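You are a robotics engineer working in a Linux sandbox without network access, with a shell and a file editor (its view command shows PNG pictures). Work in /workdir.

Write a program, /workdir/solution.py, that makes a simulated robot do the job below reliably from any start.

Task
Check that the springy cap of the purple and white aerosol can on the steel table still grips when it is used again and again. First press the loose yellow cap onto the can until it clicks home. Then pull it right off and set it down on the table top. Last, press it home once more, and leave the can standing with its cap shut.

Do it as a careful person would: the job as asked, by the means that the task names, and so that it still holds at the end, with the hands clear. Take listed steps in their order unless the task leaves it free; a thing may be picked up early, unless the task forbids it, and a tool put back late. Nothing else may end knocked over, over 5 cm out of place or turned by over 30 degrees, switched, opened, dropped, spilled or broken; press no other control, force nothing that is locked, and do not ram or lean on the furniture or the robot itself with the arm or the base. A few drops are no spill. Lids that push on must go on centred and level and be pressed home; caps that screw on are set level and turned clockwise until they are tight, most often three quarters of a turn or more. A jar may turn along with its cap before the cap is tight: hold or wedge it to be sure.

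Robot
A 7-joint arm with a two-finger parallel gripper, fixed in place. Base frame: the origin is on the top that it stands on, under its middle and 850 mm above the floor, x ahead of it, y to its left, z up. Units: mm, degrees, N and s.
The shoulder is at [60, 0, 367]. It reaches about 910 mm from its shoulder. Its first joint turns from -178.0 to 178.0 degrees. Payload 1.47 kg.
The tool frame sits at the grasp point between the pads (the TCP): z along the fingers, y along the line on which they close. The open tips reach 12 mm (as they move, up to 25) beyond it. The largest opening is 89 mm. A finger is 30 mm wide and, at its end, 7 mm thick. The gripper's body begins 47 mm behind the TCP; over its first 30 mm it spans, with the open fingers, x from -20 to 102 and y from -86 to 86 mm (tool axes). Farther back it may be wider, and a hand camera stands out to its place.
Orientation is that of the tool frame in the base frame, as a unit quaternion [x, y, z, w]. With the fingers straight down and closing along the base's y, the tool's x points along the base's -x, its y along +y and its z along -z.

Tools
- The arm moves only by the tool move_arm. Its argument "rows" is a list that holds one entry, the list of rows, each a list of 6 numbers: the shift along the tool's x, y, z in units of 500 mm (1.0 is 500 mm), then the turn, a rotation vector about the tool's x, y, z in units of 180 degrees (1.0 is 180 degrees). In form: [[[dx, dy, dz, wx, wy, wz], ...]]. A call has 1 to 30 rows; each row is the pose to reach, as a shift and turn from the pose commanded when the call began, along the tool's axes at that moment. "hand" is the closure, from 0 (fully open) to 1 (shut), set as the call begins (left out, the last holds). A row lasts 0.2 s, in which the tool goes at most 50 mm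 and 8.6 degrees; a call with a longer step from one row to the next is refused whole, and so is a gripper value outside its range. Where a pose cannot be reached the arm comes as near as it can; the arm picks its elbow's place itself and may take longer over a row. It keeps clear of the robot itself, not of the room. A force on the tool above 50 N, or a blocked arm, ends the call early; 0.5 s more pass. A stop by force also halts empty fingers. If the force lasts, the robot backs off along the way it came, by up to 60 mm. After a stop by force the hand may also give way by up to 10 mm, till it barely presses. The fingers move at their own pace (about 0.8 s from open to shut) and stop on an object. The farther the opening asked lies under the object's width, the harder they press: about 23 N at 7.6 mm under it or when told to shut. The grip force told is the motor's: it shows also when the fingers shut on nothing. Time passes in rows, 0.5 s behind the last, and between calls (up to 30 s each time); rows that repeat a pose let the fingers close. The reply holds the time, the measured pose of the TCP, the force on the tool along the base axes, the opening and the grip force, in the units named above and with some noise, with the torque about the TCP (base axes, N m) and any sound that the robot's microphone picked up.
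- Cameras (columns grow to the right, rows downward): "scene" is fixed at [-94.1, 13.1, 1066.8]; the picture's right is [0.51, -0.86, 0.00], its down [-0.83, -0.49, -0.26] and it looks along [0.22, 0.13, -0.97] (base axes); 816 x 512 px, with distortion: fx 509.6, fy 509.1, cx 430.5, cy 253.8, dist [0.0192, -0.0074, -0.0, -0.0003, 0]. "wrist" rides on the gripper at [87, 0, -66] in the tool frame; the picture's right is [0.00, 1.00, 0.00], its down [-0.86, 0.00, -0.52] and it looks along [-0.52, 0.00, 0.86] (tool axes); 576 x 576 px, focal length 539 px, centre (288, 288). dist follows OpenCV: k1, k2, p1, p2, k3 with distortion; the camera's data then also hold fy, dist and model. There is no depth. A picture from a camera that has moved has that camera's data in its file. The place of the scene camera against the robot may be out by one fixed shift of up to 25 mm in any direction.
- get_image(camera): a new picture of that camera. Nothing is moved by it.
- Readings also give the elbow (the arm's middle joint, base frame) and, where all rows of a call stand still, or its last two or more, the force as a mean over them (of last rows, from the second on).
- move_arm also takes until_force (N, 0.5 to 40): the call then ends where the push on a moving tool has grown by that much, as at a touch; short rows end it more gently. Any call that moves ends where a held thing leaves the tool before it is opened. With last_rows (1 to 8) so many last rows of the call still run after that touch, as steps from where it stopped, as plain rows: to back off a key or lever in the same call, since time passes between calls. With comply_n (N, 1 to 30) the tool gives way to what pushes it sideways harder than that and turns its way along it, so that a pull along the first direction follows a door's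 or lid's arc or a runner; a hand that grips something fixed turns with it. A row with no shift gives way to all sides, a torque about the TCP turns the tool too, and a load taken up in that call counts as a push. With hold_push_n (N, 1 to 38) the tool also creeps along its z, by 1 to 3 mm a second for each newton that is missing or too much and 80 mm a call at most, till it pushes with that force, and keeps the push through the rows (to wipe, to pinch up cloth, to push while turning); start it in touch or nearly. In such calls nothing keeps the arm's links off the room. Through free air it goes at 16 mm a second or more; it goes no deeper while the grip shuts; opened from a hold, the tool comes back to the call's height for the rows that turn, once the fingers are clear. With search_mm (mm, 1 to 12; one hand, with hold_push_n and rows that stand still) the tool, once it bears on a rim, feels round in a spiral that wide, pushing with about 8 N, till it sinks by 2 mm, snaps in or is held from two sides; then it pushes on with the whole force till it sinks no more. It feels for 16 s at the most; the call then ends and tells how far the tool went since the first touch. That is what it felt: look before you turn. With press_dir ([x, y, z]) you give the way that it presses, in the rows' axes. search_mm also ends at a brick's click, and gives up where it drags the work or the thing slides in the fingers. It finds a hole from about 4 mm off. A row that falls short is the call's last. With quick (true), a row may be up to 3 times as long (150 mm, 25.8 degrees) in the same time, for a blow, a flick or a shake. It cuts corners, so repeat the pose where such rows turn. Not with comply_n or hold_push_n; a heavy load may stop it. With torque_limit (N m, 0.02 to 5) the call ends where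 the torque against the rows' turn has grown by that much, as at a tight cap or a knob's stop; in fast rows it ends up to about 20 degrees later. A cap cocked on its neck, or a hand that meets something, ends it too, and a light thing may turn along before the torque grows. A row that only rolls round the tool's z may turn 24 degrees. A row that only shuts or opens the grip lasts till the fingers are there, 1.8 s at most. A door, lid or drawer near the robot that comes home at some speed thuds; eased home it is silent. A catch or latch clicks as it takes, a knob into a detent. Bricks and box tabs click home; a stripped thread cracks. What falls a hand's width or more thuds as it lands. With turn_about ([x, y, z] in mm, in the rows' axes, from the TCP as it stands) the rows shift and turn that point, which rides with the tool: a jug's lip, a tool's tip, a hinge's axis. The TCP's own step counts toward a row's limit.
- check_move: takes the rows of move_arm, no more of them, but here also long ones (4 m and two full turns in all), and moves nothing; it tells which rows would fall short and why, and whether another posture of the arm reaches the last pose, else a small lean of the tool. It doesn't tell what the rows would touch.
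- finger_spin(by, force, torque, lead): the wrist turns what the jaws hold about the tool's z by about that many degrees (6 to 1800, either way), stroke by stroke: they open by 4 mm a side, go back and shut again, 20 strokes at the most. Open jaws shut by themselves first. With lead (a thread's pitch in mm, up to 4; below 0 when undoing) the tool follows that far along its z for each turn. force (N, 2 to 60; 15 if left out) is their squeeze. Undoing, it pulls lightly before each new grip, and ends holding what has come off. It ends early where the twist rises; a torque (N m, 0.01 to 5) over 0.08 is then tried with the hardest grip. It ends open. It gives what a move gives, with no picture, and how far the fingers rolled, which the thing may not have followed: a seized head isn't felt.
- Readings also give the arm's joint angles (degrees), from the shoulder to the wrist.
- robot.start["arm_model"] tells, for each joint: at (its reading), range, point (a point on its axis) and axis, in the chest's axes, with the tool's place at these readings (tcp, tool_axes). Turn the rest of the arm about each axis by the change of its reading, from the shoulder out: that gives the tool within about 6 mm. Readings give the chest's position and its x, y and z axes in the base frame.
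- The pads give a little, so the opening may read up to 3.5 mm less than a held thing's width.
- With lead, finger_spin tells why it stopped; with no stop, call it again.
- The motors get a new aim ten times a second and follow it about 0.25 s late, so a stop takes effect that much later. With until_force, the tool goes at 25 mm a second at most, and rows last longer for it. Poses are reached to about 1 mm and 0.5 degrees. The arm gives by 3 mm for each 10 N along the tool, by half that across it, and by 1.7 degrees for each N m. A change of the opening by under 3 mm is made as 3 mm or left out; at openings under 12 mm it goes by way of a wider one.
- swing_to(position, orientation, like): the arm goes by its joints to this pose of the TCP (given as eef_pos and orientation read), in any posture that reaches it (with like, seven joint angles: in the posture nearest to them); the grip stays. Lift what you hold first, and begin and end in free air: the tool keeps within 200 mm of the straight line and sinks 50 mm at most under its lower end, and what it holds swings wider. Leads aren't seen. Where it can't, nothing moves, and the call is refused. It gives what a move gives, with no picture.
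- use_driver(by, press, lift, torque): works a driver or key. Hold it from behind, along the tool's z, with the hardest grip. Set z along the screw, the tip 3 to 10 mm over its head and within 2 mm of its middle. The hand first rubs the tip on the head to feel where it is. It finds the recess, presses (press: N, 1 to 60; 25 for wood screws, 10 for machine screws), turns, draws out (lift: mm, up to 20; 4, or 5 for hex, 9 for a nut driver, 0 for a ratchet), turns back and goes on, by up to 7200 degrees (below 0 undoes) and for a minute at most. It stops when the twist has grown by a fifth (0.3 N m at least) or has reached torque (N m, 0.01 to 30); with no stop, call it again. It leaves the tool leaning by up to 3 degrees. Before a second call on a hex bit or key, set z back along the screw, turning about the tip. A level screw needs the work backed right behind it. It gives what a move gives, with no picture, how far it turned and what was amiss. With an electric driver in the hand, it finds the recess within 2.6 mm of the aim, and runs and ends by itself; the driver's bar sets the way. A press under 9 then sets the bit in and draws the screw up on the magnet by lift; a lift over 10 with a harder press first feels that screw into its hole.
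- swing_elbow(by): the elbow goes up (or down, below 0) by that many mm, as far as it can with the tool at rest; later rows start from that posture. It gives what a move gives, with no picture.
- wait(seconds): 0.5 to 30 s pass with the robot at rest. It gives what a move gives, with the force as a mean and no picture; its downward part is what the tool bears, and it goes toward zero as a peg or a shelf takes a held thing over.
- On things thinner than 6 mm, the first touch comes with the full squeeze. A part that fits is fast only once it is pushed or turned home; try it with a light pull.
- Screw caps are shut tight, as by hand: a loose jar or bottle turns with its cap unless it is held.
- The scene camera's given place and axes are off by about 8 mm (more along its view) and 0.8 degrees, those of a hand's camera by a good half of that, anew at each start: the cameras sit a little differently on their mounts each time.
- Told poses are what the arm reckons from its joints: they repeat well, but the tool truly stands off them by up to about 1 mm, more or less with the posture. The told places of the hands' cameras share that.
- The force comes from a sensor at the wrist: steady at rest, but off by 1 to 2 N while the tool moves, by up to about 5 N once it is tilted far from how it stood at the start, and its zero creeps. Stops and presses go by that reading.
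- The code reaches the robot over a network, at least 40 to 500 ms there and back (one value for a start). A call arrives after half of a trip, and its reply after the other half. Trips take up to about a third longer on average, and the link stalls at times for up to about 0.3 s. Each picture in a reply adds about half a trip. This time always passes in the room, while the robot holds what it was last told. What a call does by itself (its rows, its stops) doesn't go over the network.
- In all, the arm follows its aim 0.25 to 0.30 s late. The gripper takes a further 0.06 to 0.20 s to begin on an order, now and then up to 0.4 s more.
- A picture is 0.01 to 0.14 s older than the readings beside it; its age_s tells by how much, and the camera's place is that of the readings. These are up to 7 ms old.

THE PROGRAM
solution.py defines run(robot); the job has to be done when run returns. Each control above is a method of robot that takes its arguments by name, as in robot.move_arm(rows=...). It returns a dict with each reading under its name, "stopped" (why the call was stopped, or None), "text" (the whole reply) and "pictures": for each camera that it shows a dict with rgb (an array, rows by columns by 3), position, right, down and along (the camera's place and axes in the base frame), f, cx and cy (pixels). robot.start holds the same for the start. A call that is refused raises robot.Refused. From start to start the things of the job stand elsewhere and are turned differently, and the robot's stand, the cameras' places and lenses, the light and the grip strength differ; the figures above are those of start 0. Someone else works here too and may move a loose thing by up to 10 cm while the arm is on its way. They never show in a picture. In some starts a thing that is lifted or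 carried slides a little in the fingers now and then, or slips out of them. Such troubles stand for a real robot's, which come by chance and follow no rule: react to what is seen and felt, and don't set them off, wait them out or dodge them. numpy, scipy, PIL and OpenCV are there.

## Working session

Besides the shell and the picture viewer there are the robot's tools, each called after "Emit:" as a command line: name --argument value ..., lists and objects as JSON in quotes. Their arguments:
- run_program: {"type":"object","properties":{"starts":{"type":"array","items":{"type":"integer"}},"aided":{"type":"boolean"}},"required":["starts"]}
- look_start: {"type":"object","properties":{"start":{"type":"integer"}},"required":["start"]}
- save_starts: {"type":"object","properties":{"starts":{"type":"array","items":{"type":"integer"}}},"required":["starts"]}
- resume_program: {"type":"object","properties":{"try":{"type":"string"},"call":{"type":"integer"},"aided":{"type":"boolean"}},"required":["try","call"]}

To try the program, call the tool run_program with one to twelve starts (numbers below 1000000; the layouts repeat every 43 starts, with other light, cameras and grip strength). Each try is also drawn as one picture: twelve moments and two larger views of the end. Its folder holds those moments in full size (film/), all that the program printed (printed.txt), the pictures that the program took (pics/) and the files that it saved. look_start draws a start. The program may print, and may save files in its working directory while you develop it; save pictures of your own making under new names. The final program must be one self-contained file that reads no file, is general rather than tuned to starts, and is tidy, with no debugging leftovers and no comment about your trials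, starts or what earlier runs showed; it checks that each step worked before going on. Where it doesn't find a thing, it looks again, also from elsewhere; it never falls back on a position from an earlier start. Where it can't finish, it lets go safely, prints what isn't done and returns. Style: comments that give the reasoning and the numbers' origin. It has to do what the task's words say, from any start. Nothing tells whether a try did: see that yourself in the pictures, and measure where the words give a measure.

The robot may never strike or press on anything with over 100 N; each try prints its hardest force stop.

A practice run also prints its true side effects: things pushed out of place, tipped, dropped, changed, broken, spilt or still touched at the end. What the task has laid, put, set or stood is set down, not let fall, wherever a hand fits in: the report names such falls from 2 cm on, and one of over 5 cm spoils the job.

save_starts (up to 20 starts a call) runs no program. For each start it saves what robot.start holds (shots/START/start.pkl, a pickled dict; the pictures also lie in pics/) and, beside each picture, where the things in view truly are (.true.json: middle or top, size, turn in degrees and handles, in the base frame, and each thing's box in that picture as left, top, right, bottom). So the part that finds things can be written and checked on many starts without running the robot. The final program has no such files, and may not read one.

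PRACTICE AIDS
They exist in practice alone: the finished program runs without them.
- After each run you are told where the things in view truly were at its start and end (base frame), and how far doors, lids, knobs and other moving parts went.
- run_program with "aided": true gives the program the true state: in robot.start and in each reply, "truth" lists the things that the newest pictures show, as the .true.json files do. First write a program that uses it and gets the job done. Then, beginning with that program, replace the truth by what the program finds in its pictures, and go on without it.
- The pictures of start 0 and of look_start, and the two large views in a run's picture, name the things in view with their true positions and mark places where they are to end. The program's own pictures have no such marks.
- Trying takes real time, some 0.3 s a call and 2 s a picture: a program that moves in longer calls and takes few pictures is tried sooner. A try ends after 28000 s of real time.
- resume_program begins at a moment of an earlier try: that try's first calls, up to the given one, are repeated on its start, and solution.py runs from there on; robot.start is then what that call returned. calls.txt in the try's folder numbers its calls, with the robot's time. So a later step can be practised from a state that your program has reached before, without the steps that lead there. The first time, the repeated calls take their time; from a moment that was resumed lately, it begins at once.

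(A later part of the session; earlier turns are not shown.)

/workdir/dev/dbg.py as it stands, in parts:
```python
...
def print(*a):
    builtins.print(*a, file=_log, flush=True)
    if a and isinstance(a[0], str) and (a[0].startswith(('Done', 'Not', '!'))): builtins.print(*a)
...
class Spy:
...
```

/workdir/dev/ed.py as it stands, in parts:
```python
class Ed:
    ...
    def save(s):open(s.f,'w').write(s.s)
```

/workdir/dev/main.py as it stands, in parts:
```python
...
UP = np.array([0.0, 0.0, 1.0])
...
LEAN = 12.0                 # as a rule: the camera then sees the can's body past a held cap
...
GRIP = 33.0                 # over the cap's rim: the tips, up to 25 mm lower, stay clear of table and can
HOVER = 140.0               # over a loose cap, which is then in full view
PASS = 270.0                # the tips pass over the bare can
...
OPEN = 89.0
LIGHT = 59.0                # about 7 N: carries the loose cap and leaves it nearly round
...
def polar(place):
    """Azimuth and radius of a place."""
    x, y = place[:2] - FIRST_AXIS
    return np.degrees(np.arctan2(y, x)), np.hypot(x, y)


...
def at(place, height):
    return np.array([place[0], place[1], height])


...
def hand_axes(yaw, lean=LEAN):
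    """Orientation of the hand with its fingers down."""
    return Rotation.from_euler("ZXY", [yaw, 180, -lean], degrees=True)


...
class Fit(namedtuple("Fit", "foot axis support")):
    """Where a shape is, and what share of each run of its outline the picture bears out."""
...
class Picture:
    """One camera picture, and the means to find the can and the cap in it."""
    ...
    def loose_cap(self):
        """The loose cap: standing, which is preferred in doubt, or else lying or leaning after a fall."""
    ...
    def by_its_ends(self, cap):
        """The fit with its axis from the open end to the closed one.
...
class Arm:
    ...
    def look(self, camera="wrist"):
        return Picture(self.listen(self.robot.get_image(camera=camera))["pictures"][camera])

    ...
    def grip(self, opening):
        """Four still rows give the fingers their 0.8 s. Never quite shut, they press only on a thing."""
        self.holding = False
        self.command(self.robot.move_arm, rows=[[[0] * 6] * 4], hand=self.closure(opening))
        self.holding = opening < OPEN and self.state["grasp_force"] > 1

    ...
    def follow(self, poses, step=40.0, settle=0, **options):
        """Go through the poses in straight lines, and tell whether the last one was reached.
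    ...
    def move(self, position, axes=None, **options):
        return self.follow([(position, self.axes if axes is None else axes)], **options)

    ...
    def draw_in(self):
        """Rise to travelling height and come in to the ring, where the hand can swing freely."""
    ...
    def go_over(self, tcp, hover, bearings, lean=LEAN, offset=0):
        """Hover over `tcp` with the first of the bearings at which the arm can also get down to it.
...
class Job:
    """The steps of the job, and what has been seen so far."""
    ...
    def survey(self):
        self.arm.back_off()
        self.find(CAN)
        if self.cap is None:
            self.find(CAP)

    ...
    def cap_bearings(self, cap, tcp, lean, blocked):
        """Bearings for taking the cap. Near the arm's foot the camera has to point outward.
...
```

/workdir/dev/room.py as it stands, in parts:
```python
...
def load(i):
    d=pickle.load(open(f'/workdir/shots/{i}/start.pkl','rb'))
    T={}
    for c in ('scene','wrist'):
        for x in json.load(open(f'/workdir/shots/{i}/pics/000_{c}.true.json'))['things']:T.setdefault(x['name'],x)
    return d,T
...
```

```bash
cd /workdir; cut -c1-220 runs/088_start83/log.txt | head -90
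```

```text
1 survey/find PIC scene [('aer', [172.0, -104.0, 115.0], 0)]
2 t189 survey/find/swing_to [272.4 -33.5 319.6] F [ 0.1  0.2 -0.5] w 88.4 g 0.0 [  3 -54   0 160 -12  77 -75]  
3 survey/find/note PIC wrist [('aer', [172.0, -104.0, 115.0], 0)]
     can [174.1 -97.3   5.5] [ 0.1 -0.1] sup [0.6 0.8 0.8 0.9 0.9 0.8 0.6 1. ]
     seated None
4 survey/find PIC scene [('aer', [172.0, -104.0, 115.0], 0)]
5 t191 survey/find/swing_to [240.2 117.8 320.3] F [0.1 0.1 0. ] w 88.4 g 0.0 [ 46 -54   0 159 -12  77 -75]  
6 survey/find/note PIC wrist [('aer', [172.0, -104.0, 115.0], 0)]
     can [168.6 -99.    4.3] [ 0.2 -0.3] sup [0.8 0.2 0.4 0.7 0.4 0.  0.  0.7]
     seated None
7 survey/find PIC scene [('aer', [172.0, -104.0, 115.0], 0)]
8 t194 survey/find/swing_to [271.3  36.4 319.6] F [ 0.2  0.2 -0.1] w 88.4 g 0.1 [ 23 -54   0 159 -12  78 -74]  
9 survey/find/note PIC wrist [('aer', [172.0, -104.0, 115.0], 0)]
     can [171.4 -97.3   4.3] [ 0.1 -0.2] sup [0.7 0.8 0.8 0.9 0.8 0.1 0.6 0.9]
     seated None
10 survey/find PIC scene [('aer', [172.0, -104.0, 115.0], 0)]
11 t196 survey/find/swing_to [180.2 178.7 320.7] F [0.1 0.  0.1] w 88.4 g 0.1 [ 68 -54   1 159 -12  77 -75]  
12 survey/find/note PIC wrist [('aer', [172.0, -104.0, 115.0], 0)]
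     can None
13 survey/find PIC scene [('aer', [172.0, -104.0, 115.0], 0)]
14 t199 survey/find/swing_to [269.8 -48.3 319.6] F [0.1 0.3 0. ] w 88.4 g 0.1 [  1 -54  -1 159 -13  78 -74]  
15 survey/find/note PIC wrist [('aer', [172.0, -104.0, 115.0], 0)]
     can [174.3 -97.8   5.6] [0.1 0. ] sup [0.7 0.6 0.8 0.9 0.8 0.9 0.6 0.8]
     seated None
16 survey/find PIC scene [('aer', [172.0, -104.0, 115.0], 0)]
17 t202 survey/find/swing_to [100.7 211.  319.9] F [0.2 0.  0.1] w 88.4 g 0.0 [ 90 -54   1 159 -11  77 -75]  
18 survey/find/note PIC wrist [('aer', [172.0, -104.0, 115.0], 0)]
     can None
19 survey/find PIC scene [('aer', [172.0, -104.0, 115.0], 0)]
20 t205 survey/find/swing_to [ 233.8 -126.8  320.5] F [0.3 0.2 0. ] w 88.4 g 0.0 [ -8 -55 -12 158 -21  81 -64]  
21 survey/find/note PIC wrist [('aer', [172.0, -104.0, 115.0], 0)]
     can [176.8 -99.    4.9] [ 0.1 -0.1] sup [0.3 0.6 0.8 1.  0.9 0.4 0.5 1. ]
     seated None
22 survey/find PIC scene [('aer', [172.0, -104.0, 115.0], 0)]
23 t210 survey/find/swing_to [252.6  94.7 319.7] F [ 0.2  0.  -0.1] w 88.4 g 0.2 [ 12 -54   1 159  13  78  74]  
24 survey/find/note PIC wrist [('aer', [172.0, -104.0, 115.0], 0)]
     can None
25 survey/find PIC scene [('aer', [172.0, -104.0, 115.0], 0)]
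26 t213 survey/find/swing_to [ 170.8 -184.5  320.5] F [ 0.1  0.6 -0.2] w 88.4 g 0.1 [ -9 -61 -27 157 -33  90 -50]  
27 survey/find/note PIC wrist [('aer', [172.0, -104.0, 115.0], 0)]
     can None
28 survey/find PIC scene [('aer', [172.0, -104.0, 115.0], 0)]
29 t217 survey/find/swing_to [200.9 162.2 319.8] F [0.1 0.  0.1] w 88.4 g 0.0 [ 34 -54   1 159  13  78  73]  
30 survey/find/note PIC wrist [('aer', [172.0, -104.0, 115.0], 0)]
     can None
31 survey/find PIC scene []
32 t221 survey/find/swing_to [  89.6 -213.3  319.9] F [ 0.5  0.2 -0.1] w 88.4 g 0.1 [ -7 -76 -39 154 -44 106 -32]  
33 survey/find/note PIC wrist []
     can None
34 survey/find PIC scene [('aer', [172.0, -104.0, 115.0], 0)]
35 t224 survey/find/swing_to [125.8 204.4 320. ] F [ 0.2  0.1 -0.2] w 88.4 g 0.1 [ 57 -54   2 159  14  78  73]  
36 survey/find/note PIC wrist [('aer', [172.0, -104.0, 115.0], 0)]
     can None
37 t226 survey/find/swing_to [237.6 -28.5 319.7] F [ 0.2  0.2 -0.4] w 88.4 g 0.1 [ -8 -51  -1 156   0  87   1]  
38 survey/find/note PIC wrist [('aer', [172.0, -104.0, 115.0], 0)]
     can [ 179.5 -105.     4.9] [-0.  -0.1] sup [0.9 1.  0.8 0.9 0.9 0.8 0.6 0.9]
     seated None
39 t228 survey/find/swing_to [ 177.9 -136.6  320.5] F [ 0.4  0.2 -0.2] w 88.4 g 0.0 [ -8 -60 -31 155 -21  93  28]  
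40 survey/find/note PIC wrist [('aer', [172.0, -104.0, 115.0], 0)]
     can [ 176.8 -110.4    5.3] [0.1 0.1] sup [0.3 0.6 0.8 0.8 0.9 0.8 0.4 0.9]
     seated None
41 t231 survey/find/swing_to [214.3  93.  320.2] F [ 0.2 -0.2 -0.2] w 88.4 g 0.0 [ 31 -51   0 156   0  87   0]  
42 survey/find/note PIC wrist [('aer', [172.0, -104.0, 115.0], 0)]
     can [ 178.1 -100.     4.2] [-0.2 -0.2] sup [0.6 0.8 0.7 0.6 0.7 0.9 0.2 0. ]
     seated None
Not done: find the can and its cap; press the cap home; pull the cap off; set the cap down; press the cap home again; leave the can shut in its place (the cap cannot be found).
43 t232 give_up/let_go/grip [214.5  92.7 320.2] F [ 0.1 -0.1 -0.1] w 88.4 g 0.0   
```

View /workdir/runs/088_start83/film.png

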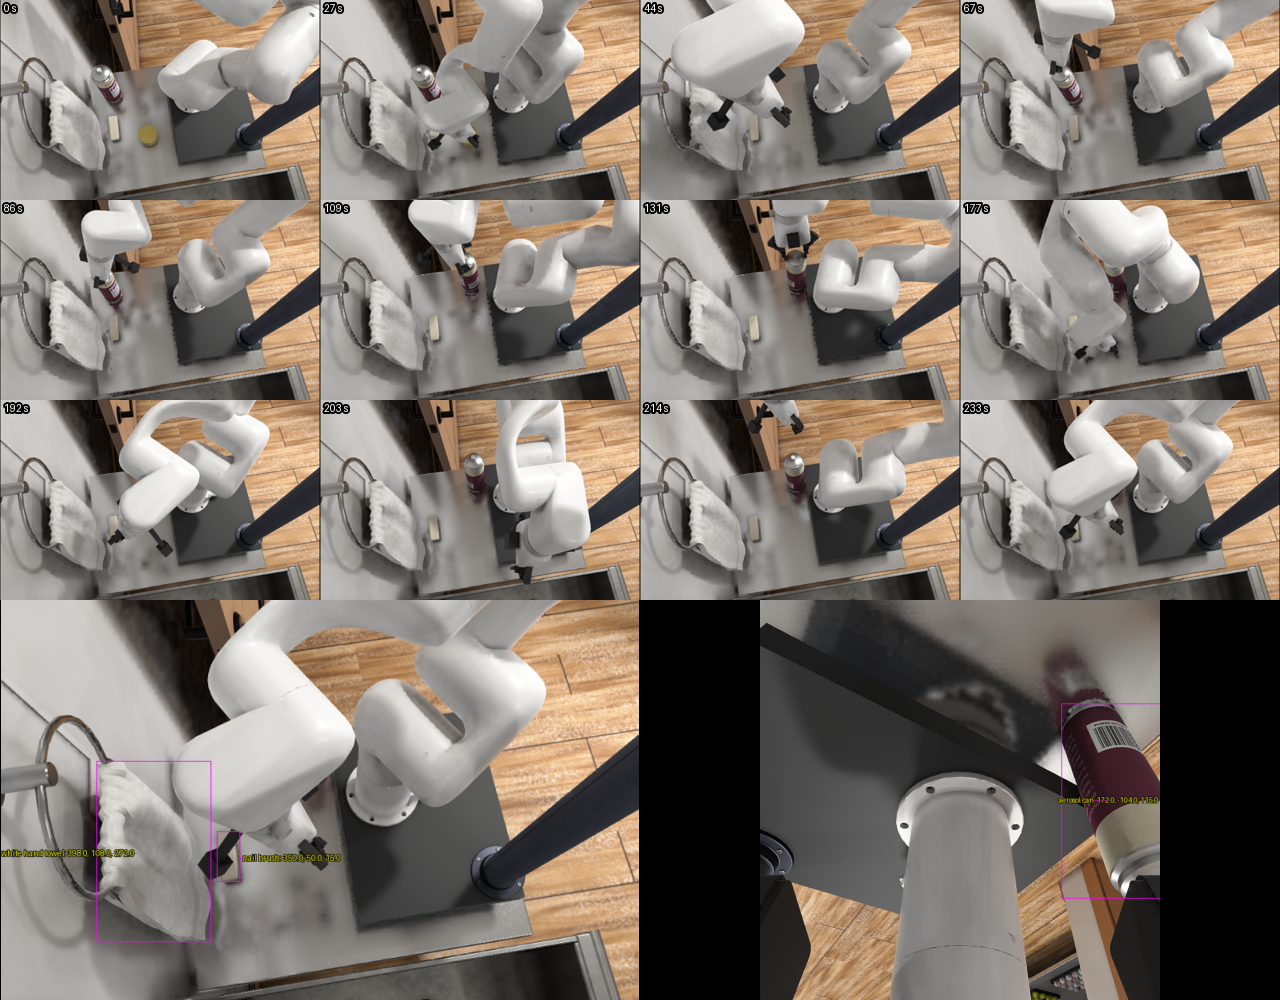

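```bash
cd /workdir; cat > dev/probe83.py <<'EOF'


def run(robot):
    robot = Spy(robot)
    job = Job(robot)
    job.survey()
    arm = job.arm
    aim = Fit(np.array([386.0, 194.0, 0.0]), UP, None)
    blocked = []
    for _ in range(4):
        tcp = at(aim.middle, GRIP)
        bearings = job.cap_bearings(aim, tcp, LEAN, blocked)
        print('! bearings', bearings)
        ok = arm.go_over(tcp, PASS, bearings, LEAN, 0)
        print('! ok', ok, arm.bearing)
        if ok:
            arm.look('scene'); arm.look()
            break
        blocked += bearings
    arm.draw_in()
EOF
cat dev/main.py dev/dbg.py dev/probe83.py > solution.py
```

```text
(no output)
```

Emit:
run_program --starts '[83]' --aided true

```text
start 83: the program ran to its end; ended at 22 s after 14 calls; force stops 0; side effects: none; picture: runs/089_start83/film.png
truly, at the start (base frame, mm): aerosol can middle [344.0, -89.0, 115.0], turned -112.0 degrees; white hand towel middle [398.0, 108.0, 272.0], its own corners [[397.0, 198.0, 73.0], [406.0, 13.0, 75.0], [408.0, 10.0, 107.0], [407.0, 198.0, 107.0]], 5% lying open; lever of the door to the golf den middle [296.0, -405.0, 92.0], turned to -0.0 degrees (shut 0.0, open 40.0)
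truly, at the end (base frame, mm): aerosol can middle [344.0, -89.0, 115.0], turned -112.0 degrees; white hand towel middle [402.0, 112.0, 274.0], its own corners [[412.0, 226.0, 92.0], [413.0, 40.0, 77.0], [412.0, 0.0, 106.0], [416.0, 190.0, 98.0]], 5% lying open; lid middle [230.0, 100.0, 30.0], turned -90.0 degrees; nail brush middle [350.0, 50.0, 15.0], turned -90.0 degrees
truly, parts that move: lever of the door to the golf den turns from 0 (shut) to 40 (open) degrees: -0 at the start, -0 to -0 on the way, -0 at the end
! bearings [-175, 175, -155, 155]
! ok True -175.15000819334443
```

```bash
cd /workdir; cut -c1-240 runs/089_start83/log.txt; ls runs/089_start83/pics; python3 - <<'EOF'
import json
for n in (142,157,164):
    d=json.load(open(f'/workdir/runs/086_start83/pics/{n:03d}_wrist.json'))
    print(n,{k:d[k] for k in ('position','along','right') if k in d})
EOF
```

```text
1 survey/find PIC scene [('aer', [344.0, -89.0, 115.0], 0)]
2 t2 survey/find/draw_in [ 220.8 -177.   319.9] F [ 0.4 -0.2  0.4] w 88.8 g 0.0   
3 t4 survey/find/swing_to [ 172.1 -183.1  319.7] F [0.4 0.  0.1] w 88.8 g 0.0 [-90 -55  14 158  23  82  62]  
4 survey/find/note PIC wrist [('aer', [344.0, -89.0, 115.0], 0), ('lid', [230.0, 100.0, 30.0], 0)]
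     can [337.1 -94.8   4.4] [0.2 0.2] sup [1.  0.6 0.8 0.6 1.  1.  0.6 0.8]
     seated None
     cap [226.   97.3   0.3] [-0.  0.] sup [0.1 0.9 0.5 0.1]
! bearings [-175, 175, -155, 155]
5 t7 go_over/swing_to [  34.2 -122.1  479.8] F [0.5 0.  0.3] w 88.8 g 0.0 [-98 -56  -2 131  -1 116   2]  
6 t9 go_over/swing_to [  34.  -122.2  695.4] F [ 0.2  0.2 -0.1] w 88.8 g 0.1 [-97 -26  -2  70   0 148   3]  
7 t11 go_over/swing_to [184.6   0.5 694.6] F [ 0.2 -0.1  0.2] w 88.8 g 0.0 [  0 -26   0  71   0 148   0]  
8 t13 go_over/swing_to [184.8   0.4 479.5] F [0.2 0.1 0. ] w 88.8 g 0.0 [  0 -55   0 131   0 116   0]  
9 t17 go_over/swing_to [274.6 127.4 319.4] F [ 0.1 -0.2  0.1] w 88.8 g 0.1 [  7 -63  19 164  23  67 155]  
11 t19 go_over [386.1 194.7 270.9] F [-1.8  0.4  0.1] w 88.8 g 0.1 [ -2 -25  33 151  23  40 158]  
! ok True -175.15000819334443
12  PIC scene [('aer', [344.0, -89.0, 115.0], 0), ('lid', [230.0, 100.0, 30.0], 0)]
13  PIC wrist [('aer', [344.0, -89.0, 115.0], 0), ('lid', [230.0, 100.0, 30.0], 0)]
14 t22 draw_in [275.  128.2 320.9] F [0.2 0.5 0. ] w 88.8 g 0.1   
000_scene.json
000_scene.png
000_wrist.json
000_wrist.png
001_scene.json
001_scene.png
004_wrist.json
004_wrist.png
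015_scene.json
015_scene.png
016_wrist.json
016_wrist.png
142 {'position': [66.4, 235.6, 366.0], 'along': [0.6151, -0.2975, -0.7302], 'right': [0.4355, 0.9002, 0.0002]}
157 {'position': [286.3, 193.4, 186.5], 'along': [0.6841, 0.0046, -0.7293], 'right': [-0.0141, 0.9999, -0.007]}
164 {'position': [302.3, 148.4, 186.2], 'along': [0.6229, 0.281, -0.7301], 'right': [-0.4112, 0.9116, 0.0]}
```

View /workdir/runs/089_start83/film.png

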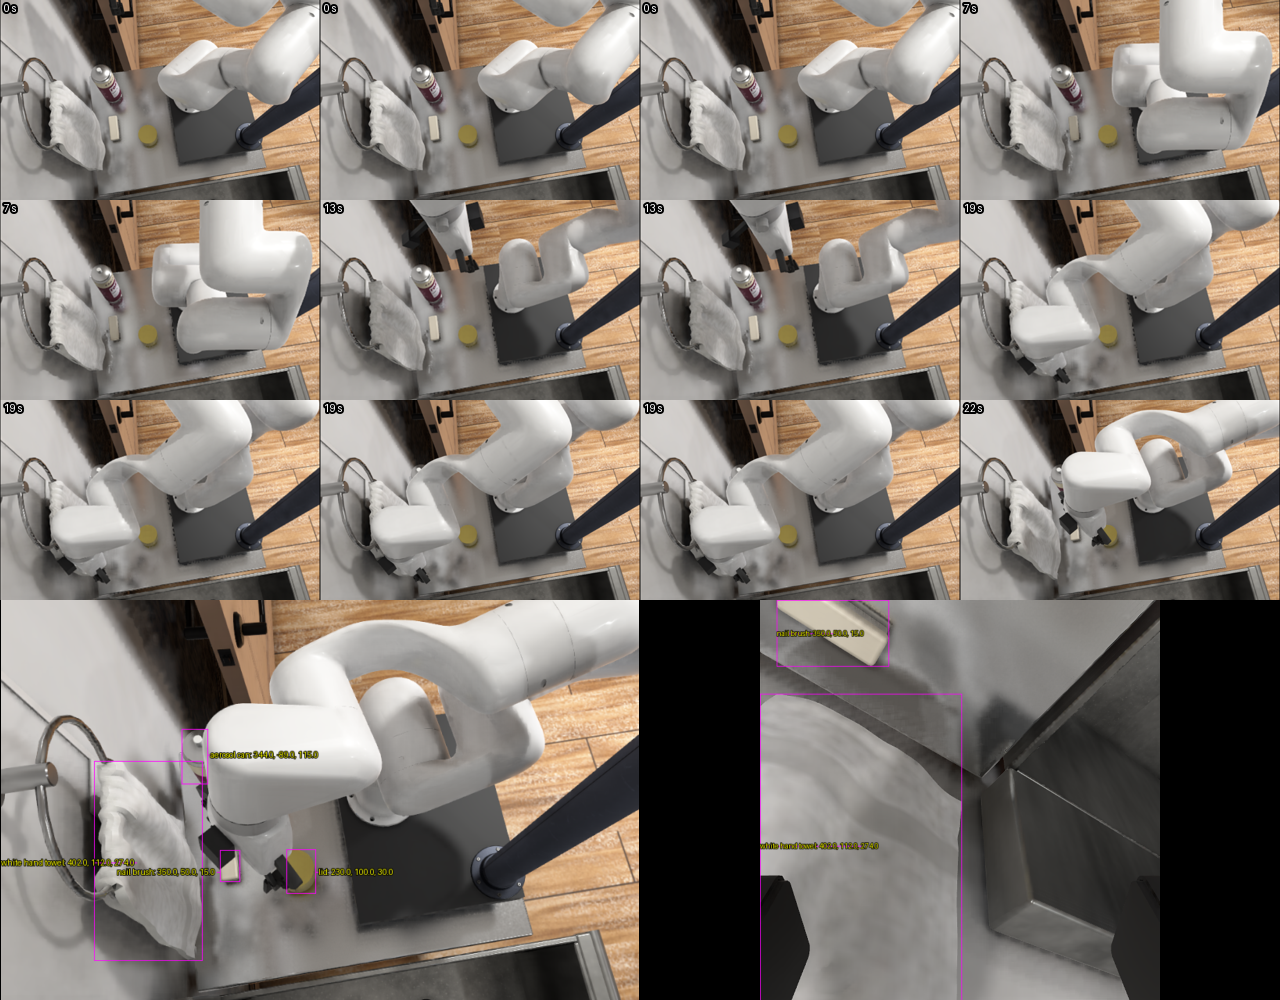

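```bash
cd /workdir/dev; python3 - <<'EOF'
import json, numpy as np
from PIL import Image
import main as m
np.set_printoptions(precision=1, suppress=True)
class A: pass
for n,br in ((142,90),(157,149),(164,175)):
    d=json.load(open(f'/workdir/runs/086_start83/pics/{n:03d}_wrist.json'))
    d['rgb']=np.array(Image.open(f'/workdir/runs/086_start83/pics/{n:03d}_wrist.png').convert('RGB'))
    p=m.Picture(d)
    c=p.loose_cap()
    if c:
        c=p.by_its_ends(c)
        j=m.Job.__new__(m.Job); j.can=np.array([172,-104.]); j.arm=A(); j.arm.bearing=br
        tcp=m.at(c.middle,33)
        print(n,c.middle,c.axis,c.support,j.cap_bearings(c,tcp,12,[]), m.polar(c.middle))
EOF
python3 - <<'EOF'
from PIL import Image
ims=[Image.open(f'/workdir/runs/086_start83/pics/{n:03d}_wrist.png') for n in (142,157,164)]
o=Image.new('RGB',(576*3,576))
for i,im in enumerate(ims): o.paste(im,(576*i,0))
o.save('/workdir/dev/v83.png')
EOF
```

```text
142 [384.4 194.4  32.1] [ 0.1  1.  -0. ] [0.6 0.6 0.8 0.1] [60, -125, 150, 40] (np.float64(30.9302364807849), np.float64(378.2146226545134))
157 [397.4 188.   34.2] [-0. -0. -1.] [0.1 1.  0.8 1. ] [175, -175, 155, -155] (np.float64(29.130388273462962), np.float64(386.20134937118763))
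164 [398.  185.2  34.1] [ 0. -0. -1.] [0.1 1.  1.  0.8] [175, -175, 155, -155] (np.float64(28.72057321439666), np.float64(385.4603123362156))
```

View /workdir/dev/v83.png

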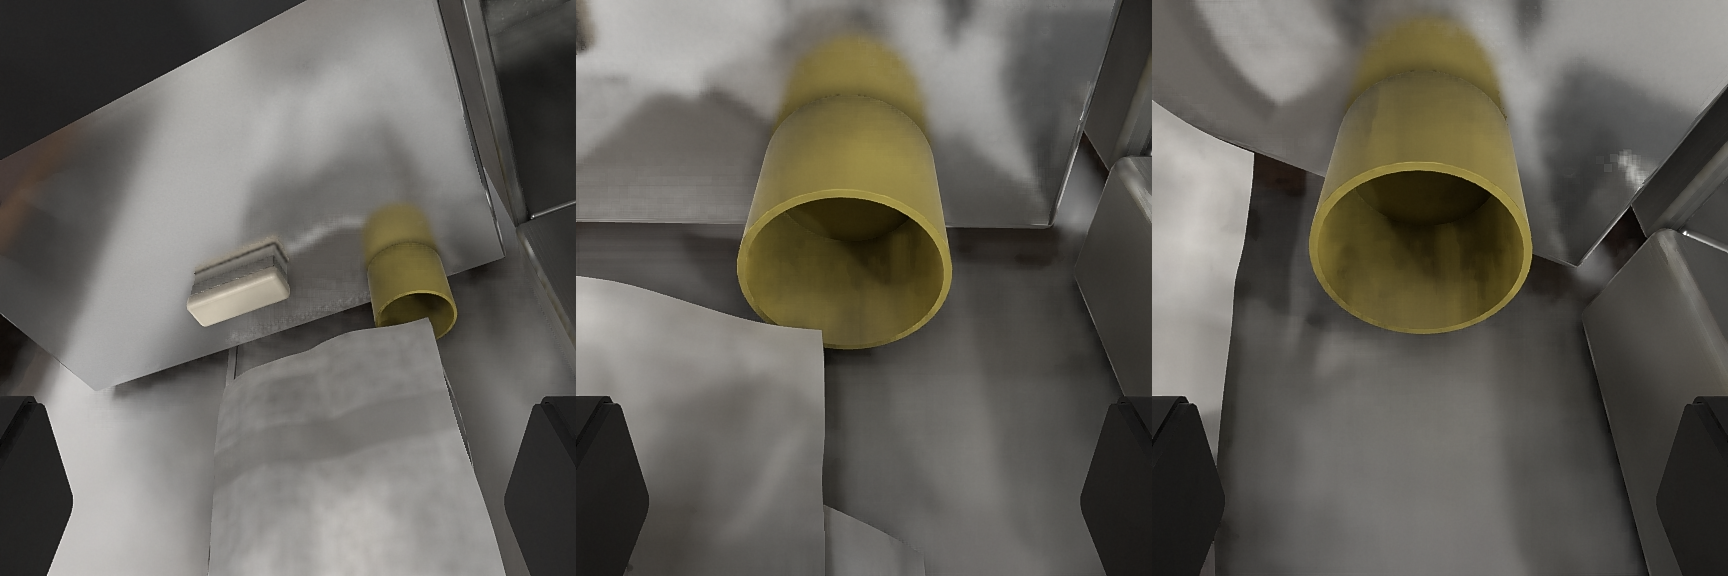

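```bash
cd /workdir; cat > dev/probe83.py <<'EOF'


def run(robot):
    robot = Spy(robot)
    job = Job(robot)
    job.survey()
    arm = job.arm
    for place, bearings in (((384.4, 194.4), [60, -125, 150, 40]), ((397.4, 188.0), [175, -175, 155, -155])):
        tcp = at(place, GRIP)
        ok = arm.go_over(tcp, PASS, bearings, LEAN, 0)
        print('! ok', ok, arm.bearing)
        if ok:
            print('! down', arm.move(at(arm.position, HOVER), until_force=10))
            arm.look('scene'); arm.look()
    axes = hand_axes(arm.yaw)
    arm.move(at(tcp, 95), axes, settle=2)
    arm.move(tcp + 18 * UP, axes, until_force=8, settle=2)
    arm.grip(LIGHT)
    arm.follow([(tcp + 20 * UP, arm.axes), (tcp + 63 * UP, arm.axes)], step=20)
    arm.go_over(at((230, 100), GRIP), PASS, [0])
    arm.grip(OPEN)
    arm.draw_in()
EOF
cat dev/main.py dev/dbg.py dev/probe83.py > solution.py
```

```text
(no output)
```

Emit:
run_program --starts '[83]' --aided true

```text
start 83: the program ran to its end; ended at 99 s after 52 calls; force stops 9, the hardest at 50 N; side effects: none; picture: runs/090_start83/film.png
truly, at the start (base frame, mm): aerosol can middle [344.0, -89.0, 115.0], turned -112.0 degrees; white hand towel middle [398.0, 108.0, 272.0], its own corners [[397.0, 198.0, 73.0], [406.0, 13.0, 75.0], [408.0, 10.0, 107.0], [407.0, 198.0, 107.0]], 5% lying open; lever of the door to the golf den middle [296.0, -405.0, 92.0], turned to -0.0 degrees (shut 0.0, open 40.0)
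truly, at the end (base frame, mm): aerosol can middle [344.0, -89.0, 115.0], turned -112.0 degrees; steel side table top [120.0, 47.0, 0.0], turned -90.0 degrees; white hand towel middle [398.0, 122.0, 273.0], its own corners [[368.0, 220.0, 71.0], [396.0, 33.0, 63.0], [409.0, 35.0, 111.0], [394.0, 220.0, 127.0]], 5% lying open; lid middle [230.0, 100.0, 30.0], turned -90.0 degrees; nail brush middle [350.0, 50.0, 15.0], turned -90.0 degrees
truly, parts that move: lever of the door to the golf den turns from 0 (shut) to 40 (open) degrees: -0 at the start, -0 to -0 on the way, -0 at the end
! ok False 39.017752810368194
! ok False -155.2535602181603
```

```bash
cd /workdir; cut -c1-240 runs/090_start83/log.txt
```

```text
1 survey/find PIC scene [('aer', [344.0, -89.0, 115.0], 0)]
2 t2 survey/find/draw_in [ 220.1 -176.9  320.3] F [ 0.1 -0.4  0.4] w 88.8 g 0.0   
3 t4 survey/find/swing_to [ 172.2 -183.   320.1] F [0.3 0.1 0. ] w 88.8 g 0.0 [-90 -56  14 158  23  82  62]  
4 survey/find/note PIC wrist [('aer', [344.0, -89.0, 115.0], 0), ('lid', [230.0, 100.0, 30.0], 0)]
     can [336.9 -94.9   4.5] [0.3 0.2] sup [1.  0.6 0.8 0.7 1.  1.  0.6 0.8]
     seated None
5 survey/find PIC scene [('aer', [344.0, -89.0, 115.0], 0), ('lid', [230.0, 100.0, 30.0], 0)]
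6 t7 survey/find/swing_to [  33.8 -122.5  479.5] F [ 0.3 -0.1 -0.2] w 88.8 g 0.0 [-99 -55  -2 131  -1 116   2]  
7 t9 survey/find/swing_to [  34.1 -122.3  695.2] F [ 0.2  0.3 -0.4] w 88.8 g 0.0 [-98 -26  -2  71   0 148   2]  
8 t12 survey/find/swing_to [184.8   0.3 695.2] F [0.4 0.  0.2] w 88.8 g 0.1 [  0 -26   0  70   0 148   0]  
9 t14 survey/find/swing_to [184.6   0.2 480.2] F [0.4 0.  0.1] w 88.8 g 0.2 [  0 -55   0 131   0 116   0]  
10 t16 survey/find/swing_to [269.9 -44.4 320.1] F [-0.3  0.3  0.3] w 88.8 g 0.2 [-10 -55 -12 160   2  76  85]  
11 survey/find/note PIC wrist [('aer', [344.0, -89.0, 115.0], 0), ('lid', [230.0, 100.0, 30.0], 0)]
     can None
     cap [229.2  92.3   2.8] [-0. -0.] sup [0.1 1.  1.  1. ]
12 t20 go_over/swing_to [229.5 101.7 320.1] F [ 0.  -0.1 -0.1] w 88.8 g 0.2 [ 42 -52   0 158  -9  82 -48]  
14 t22 go_over [364.1 183.4 320.3] F [-3.8 -1.3  2.7] w 88.8 g 0.1 [ 39 -16  -2 134 -11  70 -48] stopped in row 7: the force on the tool passed its limit at 50 N 
15 t24 go_over/draw_in [228.4 100.6 320.2] F [ 0.  -0.2 -0.1] w 88.8 g 0.1 [ 41 -52   1 157  -8  83 -48]  
16 t28 go_over/swing_to [261.6 120.5 320.3] F [ 0.   0.1 -0.1] w 88.8 g 0.1 [ 22 -57  -1 162  11  70 112]  
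18 t30 go_over [348.2 174.4 317.4] F [-2.5 -0.6 -0.2] w 88.8 g 0.0 [ 23 -30   2 148  14  57 112] stopped in row 6: the force on the tool passed its limit at 50 N 
19 t31 go_over/draw_in [261.2 121.3 321.2] F [0.4 0.2 0. ] w 88.8 g 0.0 [ 20 -56   0 162  12  71 111]  
20 t37 go_over/swing_to [270.3 126.5 320.3] F [ 0.1 -0.1  0.1] w 88.8 g 0.0 [  37  -58    0  164   -8   65 -141]  
22 t39 go_over [362.2 183.1 317.3] F [-1.1  0.  -0.4] w 88.8 g 0.1 [  36  -30   -1  150  -10   51 -140] stopped in row 6: the force on the tool passed its limit at 50 N 
23 t40 go_over/draw_in [269.9 127.5 320.3] F [ 0.4  0.  -0.1] w 88.8 g 0.1 [  38  -58    0  164   -8   66 -140]  
24 t43 go_over/swing_to [221.3  97.2 319.6] F [ 0.2  0.  -0.1] w 88.8 g 0.0 [ 38 -51   0 157  -6  85 -31]  
26 t45 go_over [361.7 191.6 314.2] F [-5.4 -0.1  1.1] w 88.8 g 0.0 [ 37 -14   1 133 -10  70 -29] stopped in row 8: the force on the tool passed its limit at 50 N 
! ok False 39.017752810368194
27 t47 go_over/draw_in [217.   99.4 322.9] F [ 0.2 -0.2 -0.2] w 88.8 g 0.0 [ 38 -51   1 156  -5  86 -32]  
28 t50 go_over/swing_to [278.3 121.  319.6] F [ 0.  -0.2  0.2] w 88.8 g 0.0 [  53  -63  -19  164  -23   67 -155]  
30 t52 go_over [359.1 168.3 318.5] F [-2.7 -0.4 -0.5] w 88.8 g 0.0 [  59  -38  -26  152  -23   53 -156] stopped in row 6: the force on the tool passed its limit at 50 N 
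31 t54 go_over/draw_in [277.8 122.2 320.9] F [ 0.1  0.3 -0.3] w 88.8 g 0.0 [  54  -62  -19  163  -22   68 -155]  
32 t60 go_over/swing_to [278.4 121.9 319.9] F [-0.1  0.  -0.1] w 88.8 g 0.0 [  4 -63  20 164  24  68 154]  
34 t62 go_over [359.9 167.1 319.2] F [-0.8 -0.3 -0.4] w 88.8 g 0.2 [ -2 -39  28 152  25  53 154] stopped in row 6: the force on the tool passed its limit at 50 N 
35 t63 go_over/draw_in [278.3 122.4 322.6] F [0.4 0.  0.1] w 88.8 g 0.0 [  3 -62  21 162  24  69 153]  
36 t70 go_over/swing_to [275.5 120.  319.8] F [ 0.   0.  -0.3] w 88.8 g 0.0 [  36  -59   -1  164   -8   65 -146]  
38 t72 go_over [361.2 169.2 316.8] F [-1.8 -0.3 -0.5] w 88.8 g 0.1 [  36  -32   -3  151  -10   52 -145] stopped in row 6: the force on the tool passed its limit at 50 N 
39 t73 go_over/draw_in [274.7 120.5 321.2] F [0.1 0.1 0.2] w 88.8 g 0.1 [  37  -59   -2  164   -9   65 -145]  
40 t80 go_over/swing_to [275.6 120.1 320. ] F [ 0.1  0.  -0.4] w 88.8 g 0.3 [ 22 -59   2 164   8  65 146]  
42 t82 go_over [362.7 171.5 317.3] F [-1.7  0.4  0. ] w 88.8 g 0.0 [ 23 -32   3 151   9  51 147] stopped in row 6: the force on the tool passed its limit at 50 N 
! ok False -155.2535602181603
43 t84  [386.5 186.2  95.3] F [-22.3   1.    9.1] w 88.8 g 0.1   
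44 t85  [385.5 184.7  88.5] F [-2.1 -0.2  0.4] w 88.8 g 0.1  stopped in row 1: the force on the tool changed by as much as wa 
45 t87 grip [386.6 185.7  89.1] F [-0.9 -0.1  0.1] w 58.8 g 0.1   
46 t88  [392.6 187.6  93. ] F [-8.6  0.1 -2.4] w 58.0 g 0.0   
47 t90 go_over/draw_in [381.  181.6 268.7] F [-0.7  0.1 -1.8] w 58.8 g 0.0 [ 37 -24  -8 154  -3  38 158] stopped in row 7: the force on the tool passed its limit at 50 N 
48 t94 go_over/swing_to [215.   91.3 320. ] F [ 0.3 -0.1 -0.4] w 58.8 g 0.0 [ 31 -51  -1 156   0  87   1]  
50 t96 go_over [229.9 100.  270.4] F [ 0.1  0.1 -0.2] w 58.8 g 0.1 [ 31 -44  -1 161   0  75   0]  
51 t98 grip [230.   99.8 270. ] F [ 0.1  0.1 -0.2] w 88.8 g 0.1   
52 t99 draw_in [229.9 100.2 320.1] F [ 0.2  0.  -0.2] w 88.8 g 0.1   
```

View /workdir/runs/090_start83/film.png

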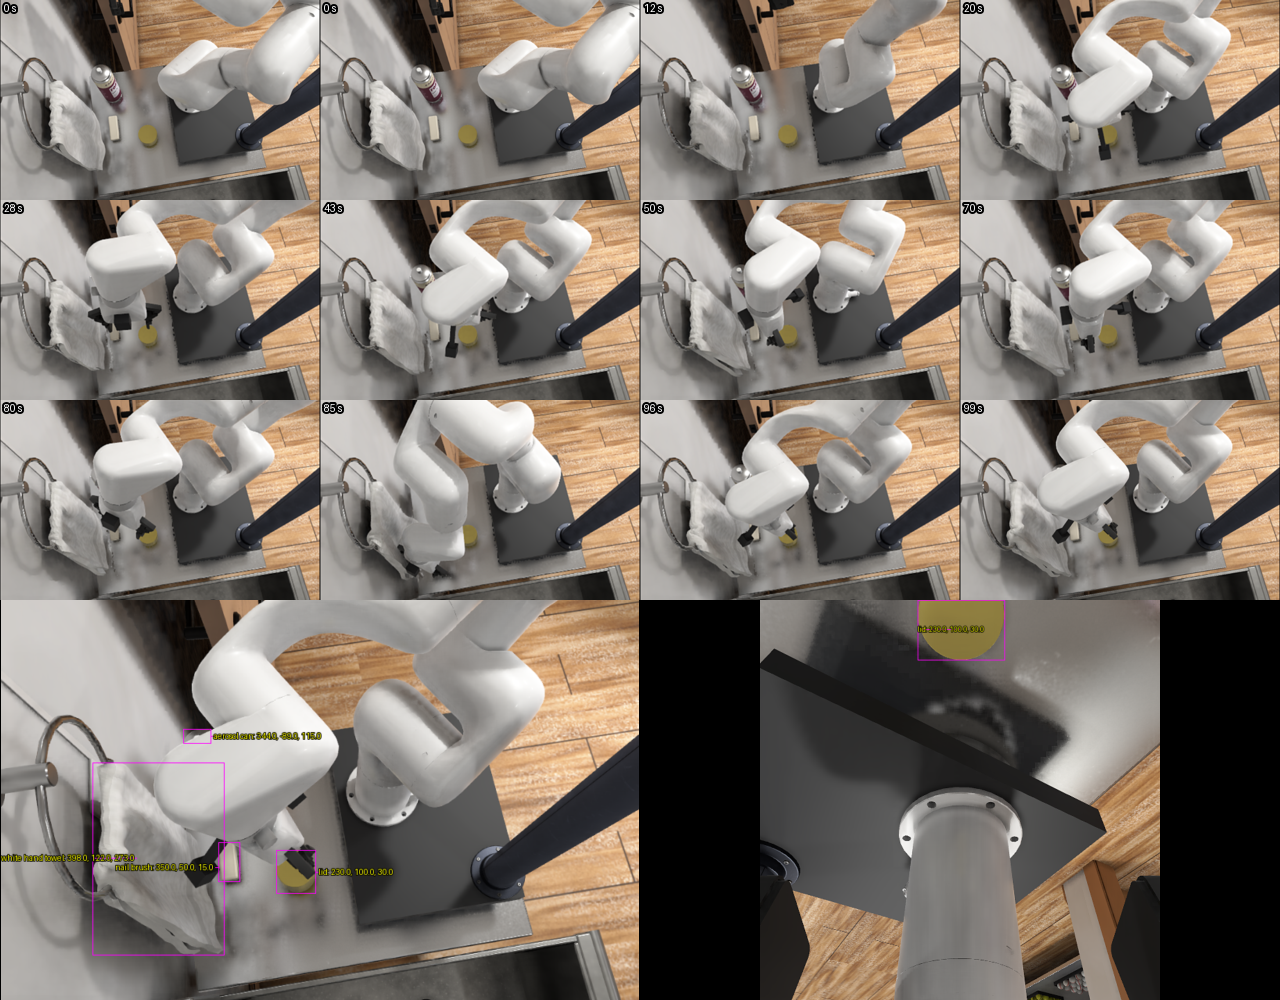

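```bash
cd /workdir; python3 - <<'EOF'
import glob,re,json,os,numpy as np
rows=[]
for d in sorted(glob.glob('runs/0[6-8]*_start*')):
    f=d+'/piclog.json'
    if not os.path.exists(f): continue
    L=json.load(open(f))
    cap=[];can=[]
    for e in L:
        t=e['truth']
        if 'lid' in t and t['lid']['centre'][2]<60: cap.append(t['lid']['centre'])
        if 'aerosol can' in t: can.append(t['aerosol can']['centre'])
    r=lambda p: np.hypot(p[0]-60,p[1])
    log=open(d+'/log.txt').read()
    n50=log.count('passed its limit')
    rows.append((d[5:], round(r(cap[0])) if cap else None, round(max(map(r,cap))) if cap else None, round(max(map(r,can))) if can else None, n50, 'Done:' in log))
print(len(rows))
for x in rows:
    if (x[2] or 0)>290 or (x[3] or 0)>320 or x[4]: print(x)
print('first cap r', sorted(set(x[1] for x in rows if x[1])))
print('can r', sorted(set(x[3] for x in rows if x[3])))
EOF
```

```text
98
('075_start26', 255, 308, 353, 0, False)
('075_start28', 306, 307, 278, 0, False)
('075_start31', 306, 306, 323, 0, False)
('075_start33', 277, 277, 342, 0, False)
('077_start2', 306, 306, 211, 0, False)
('077_start26', 255, 277, 353, 0, False)
('077_start3', 277, 278, 409, 0, False)
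('077_start33', 277, 277, 341, 0, False)
('077_start7', 306, 347, 203, 0, False)
('078_start12', 197, 384, 317, 0, False)
('078_start17', 277, 277, 339, 0, False)
('078_start2', 306, 306, 212, 0, False)
('078_start20', 277, 283, 426, 0, False)
('078_start9', 277, 277, 332, 0, False)
('079_start27', 255, 317, 406, 0, False)
('079_start41', 294, 294, 195, 0, False)
('079_start46', 277, 277, 407, 0, False)
('079_start49', 269, 416, 310, 0, False)
('082_start50', 306, 306, 203, 0, True)
('082_start52', 277, 277, 330, 0, True)
('082_start60', 277, 277, 342, 0, True)
('083_start63', 277, 283, 419, 0, True)
('083_start69', 255, 270, 354, 0, True)
('083_start70', 255, 277, 406, 0, True)
('083_start71', 306, 306, 278, 0, True)
('083_start73', 197, 403, 309, 0, True)
first cap r [98, 104, 117, 164, 191, 196, 197, 220, 226, 241, 242, 245, 247, 255, 261, 269, 277, 283, 294, 306]
can r [153, 156, 160, 171, 174, 178, 180, 182, 185, 186, 190, 191, 192, 193, 195, 200, 201, 203, 207, 208, 209, 211, 212, 213, 214, 216, 217, 222, 226, 227, 228, 234, 239, 240, 241, 242, 244, 250, 255, 262, 263, 278, 298, 299, 309, 310, 317, 318, 323, 330, 332, 339, 341, 342, 353, 354, 406, 407, 409, 419, 426]
```

```bash
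cd /workdir; grep -n "PIC\|heard\|Not done" runs/078_start12/log.txt | cut -c1-200 | tail -60; ls runs/078_start12/pics | tail -50 | tr '\n' ' '
```

```text
1:1 find PIC scene [('aer', [366.0, -81.0, 115.0], 0)]
9:9 find/note PIC wrist [('aer', [366.0, -81.0, 115.0], 0), ('lid', [230.0, 100.0, 30.0], 0)]
13:10 find PIC scene [('aer', [366.0, -81.0, 115.0], 0), ('lid', [230.0, 100.0, 30.0], 0)]
15:12 find/note PIC wrist [('aer', [366.0, -81.0, 115.0], 0), ('lid', [230.0, 100.0, 30.0], 0)]
22:17 press_cap/pick_cap/grasp_cap/note PIC wrist [('aer', [366.0, -81.0, 115.0], 0), ('lid', [230.0, 100.0, 30.0], 0)]
32:26 press_cap/line_up PIC wrist [('aer', [366.0, -81.0, 115.0], 0), ('lid', [352.0, -77.0, 302.0], 0)]
37:28 press_cap/line_up PIC wrist [('aer', [366.0, -81.0, 115.0], 0), ('lid', [366.0, -82.0, 248.0], 0)]
41:29 t62 press_cap [364.5 -80.4 231.9] F [-0.6  0.7  0.2] w 65.5 g 27.5  stopped in row 16: the force on the tool changed by as much as w ['heard: snap']
44:32 pull_cap/grip_can/over_shut_can PIC wrist [('aer', [366.0, -81.0, 115.0], 0), ('lid', [366.0, -81.0, 230.0], 0)]
91:74 t135 pull_cap/rub [ 166.9 -117.2  251.2] F [ 0.5  0.2 -0. ] w 65.5 g 28.1   ['heard: pop']
93:76 pull_cap/note PIC wrist [('aer', [170.0, -117.0, 115.0], 0), ('lid', [166.0, -115.0, 302.0], 1)]
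98:81 put_cap_on_table/set_down_cap/lower_cap PIC wrist [('aer', [170.0, -117.0, 115.0], 0), ('lid', [233.0, 100.0, 266.0], 2)]
104:86 put_cap_on_table/set_down_cap/note PIC wrist [('aer', [170.0, -117.0, 115.0], 0), ('lid', [229.0, 101.0, 30.0], 0)]
109:90 press_cap/pick_cap/grasp_cap/note PIC wrist [('aer', [170.0, -117.0, 115.0], 0), ('lid', [229.0, 101.0, 30.0], 0)]
117:96 t187 press_cap/go_over/swing_to [250.3 -34.9 334.9] F [0.4 0.6 0. ] w 58.8 g 0.0 [  8 -51 -18 152  -7  88  32] the held thing left the tool; the commanded pose is now the meas ['heard: thud, th
119:98 press_cap/line_up PIC wrist [('aer', [170.0, -117.0, 115.0], 0), ('lid', [410.0, 159.0, 32.0], 90)]
124:101 press_cap/note PIC wrist [('aer', [170.0, -117.0, 115.0], 0), ('lid', [410.0, 159.0, 32.0], 90)]
128:102 press_cap/find PIC scene [('aer', [170.0, -117.0, 115.0], 0), ('lid', [410.0, 159.0, 32.0], 90)]
131:105 press_cap/find/note PIC wrist [('aer', [170.0, -117.0, 115.0], 0), ('lid', [410.0, 159.0, 32.0], 90)]
134:106 press_cap/find PIC scene [('aer', [170.0, -117.0, 115.0], 0), ('lid', [410.0, 159.0, 32.0], 90)]
136:108 press_cap/find/note PIC wrist [('aer', [170.0, -117.0, 115.0], 0), ('lid', [410.0, 159.0, 32.0], 90)]
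139:109 press_cap/find PIC scene [('aer', [170.0, -117.0, 115.0], 0), ('lid', [410.0, 159.0, 32.0], 90)]
141:111 press_cap/find/note PIC wrist [('aer', [170.0, -117.0, 115.0], 0), ('lid', [410.0, 159.0, 32.0], 90)]
144:112 press_cap/find PIC scene [('aer', [170.0, -117.0, 115.0], 0), ('lid', [410.0, 159.0, 32.0], 90)]
146:114 press_cap/find/note PIC wrist [('aer', [170.0, -117.0, 115.0], 0), ('lid', [410.0, 159.0, 32.0], 90)]
149:115 press_cap/find PIC scene [('aer', [170.0, -117.0, 115.0], 0), ('lid', [410.0, 159.0, 32.0], 90)]
151:117 press_cap/find/note PIC wrist [('aer', [170.0, -117.0, 115.0], 0), ('lid', [410.0, 159.0, 32.0], 90)]
154:118 press_cap/find PIC scene [('aer', [170.0, -117.0, 115.0], 0), ('lid', [410.0, 159.0, 32.0], 90)]
156:120 press_cap/find/note PIC wrist [('aer', [170.0, -117.0, 115.0], 0), ('lid', [410.0, 159.0, 32.0], 90)]
160:121 press_cap/find PIC scene [('aer', [170.0, -117.0, 115.0], 0), ('lid', [410.0, 159.0, 32.0], 90)]
162:123 press_cap/find/note PIC wrist [('aer', [170.0, -117.0, 115.0], 0), ('lid', [410.0, 159.0, 32.0], 90)]
165:124 press_cap/find PIC scene [('aer', [170.0, -117.0, 115.0], 0), ('lid', [410.0, 159.0, 32.0], 90)]
167:126 press_cap/find/note PIC wrist [('aer', [170.0, -117.0, 115.0], 0), ('lid', [410.0, 159.0, 32.0], 90)]
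171:127 press_cap/find PIC scene [('aer', [170.0, -117.0, 115.0], 0), ('lid', [410.0, 159.0, 32.0], 90)]
173:129 press_cap/find/note PIC wrist [('aer', [170.0, -117.0, 115.0], 0), ('lid', [410.0, 159.0, 32.0], 90)]
176:130 press_cap/find PIC scene [('aer', [170.0, -117.0, 115.0], 0), ('lid', [410.0, 159.0, 32.0], 90)]
178:132 press_cap/find/note PIC wrist [('aer', [170.0, -117.0, 115.0], 0), ('lid', [410.0, 159.0, 32.0], 90)]
182:133 press_cap/find PIC scene [('aer', [170.0, -117.0, 115.0], 0), ('lid', [410.0, 159.0, 32.0], 90)]
184:135 press_cap/find/note PIC wrist [('aer', [170.0, -117.0, 115.0], 0), ('lid', [410.0, 159.0, 32.0], 90)]
188:136 press_cap/find PIC scene [('aer', [170.0, -117.0, 115.0], 0), ('lid', [410.0, 159.0, 32.0], 90)]
190:138 press_cap/find/note PIC wrist [('aer', [170.0, -117.0, 115.0], 0)]
193:139 press_cap/find PIC scene [('aer', [170.0, -117.0, 115.0], 0)]
195:141 press_cap/find/note PIC wrist [('aer', [170.0, -117.0, 115.0], 0)]
199:143 press_cap/find/note PIC wrist [('aer', [170.0, -117.0, 115.0], 0), ('lid', [410.0, 159.0, 32.0], 90)]
204:145 press_cap/find/note PIC wrist [('aer', [170.0, -117.0, 115.0], 0), ('lid', [410.0, 159.0, 32.0], 90)]
209:147 press_cap/find/note PIC wrist [('aer', [170.0, -117.0, 115.0], 0), ('lid', [410.0, 159.0, 32.0], 90)]
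213:Not done: the cap cannot be found
136_scene.json 136_scene.png 138_wrist.json 138_wrist.png 139_scene.json 139_scene.png 141_wrist.json 141_wrist.png 142_scene.json 142_scene.png 144_wrist.json 144_wrist.png 145_scene.json 145_scene.png 147_wrist.json 147_wrist.png 148_scene.json 148_scene.png 150_wrist.json 150_wrist.png 151_scene.json 151_scene.png 153_wrist.json 153_wrist.png 154_scene.json 154_scene.png 156_wrist.json 156_wrist.png 157_scene.json 157_scene.png 159_wrist.json 159_wrist.png 160_scene.json 160_scene.png 162_wrist.json 162_wrist.png 163_scene.json 163_scene.png 165_wrist.json 165_wrist.png 166_scene.json 166_scene.png 168_wrist.json 168_wrist.png 170_wrist.json 170_wrist.png 172_wrist.json 172_wrist.png 174_wrist.json 174_wrist.png 
```

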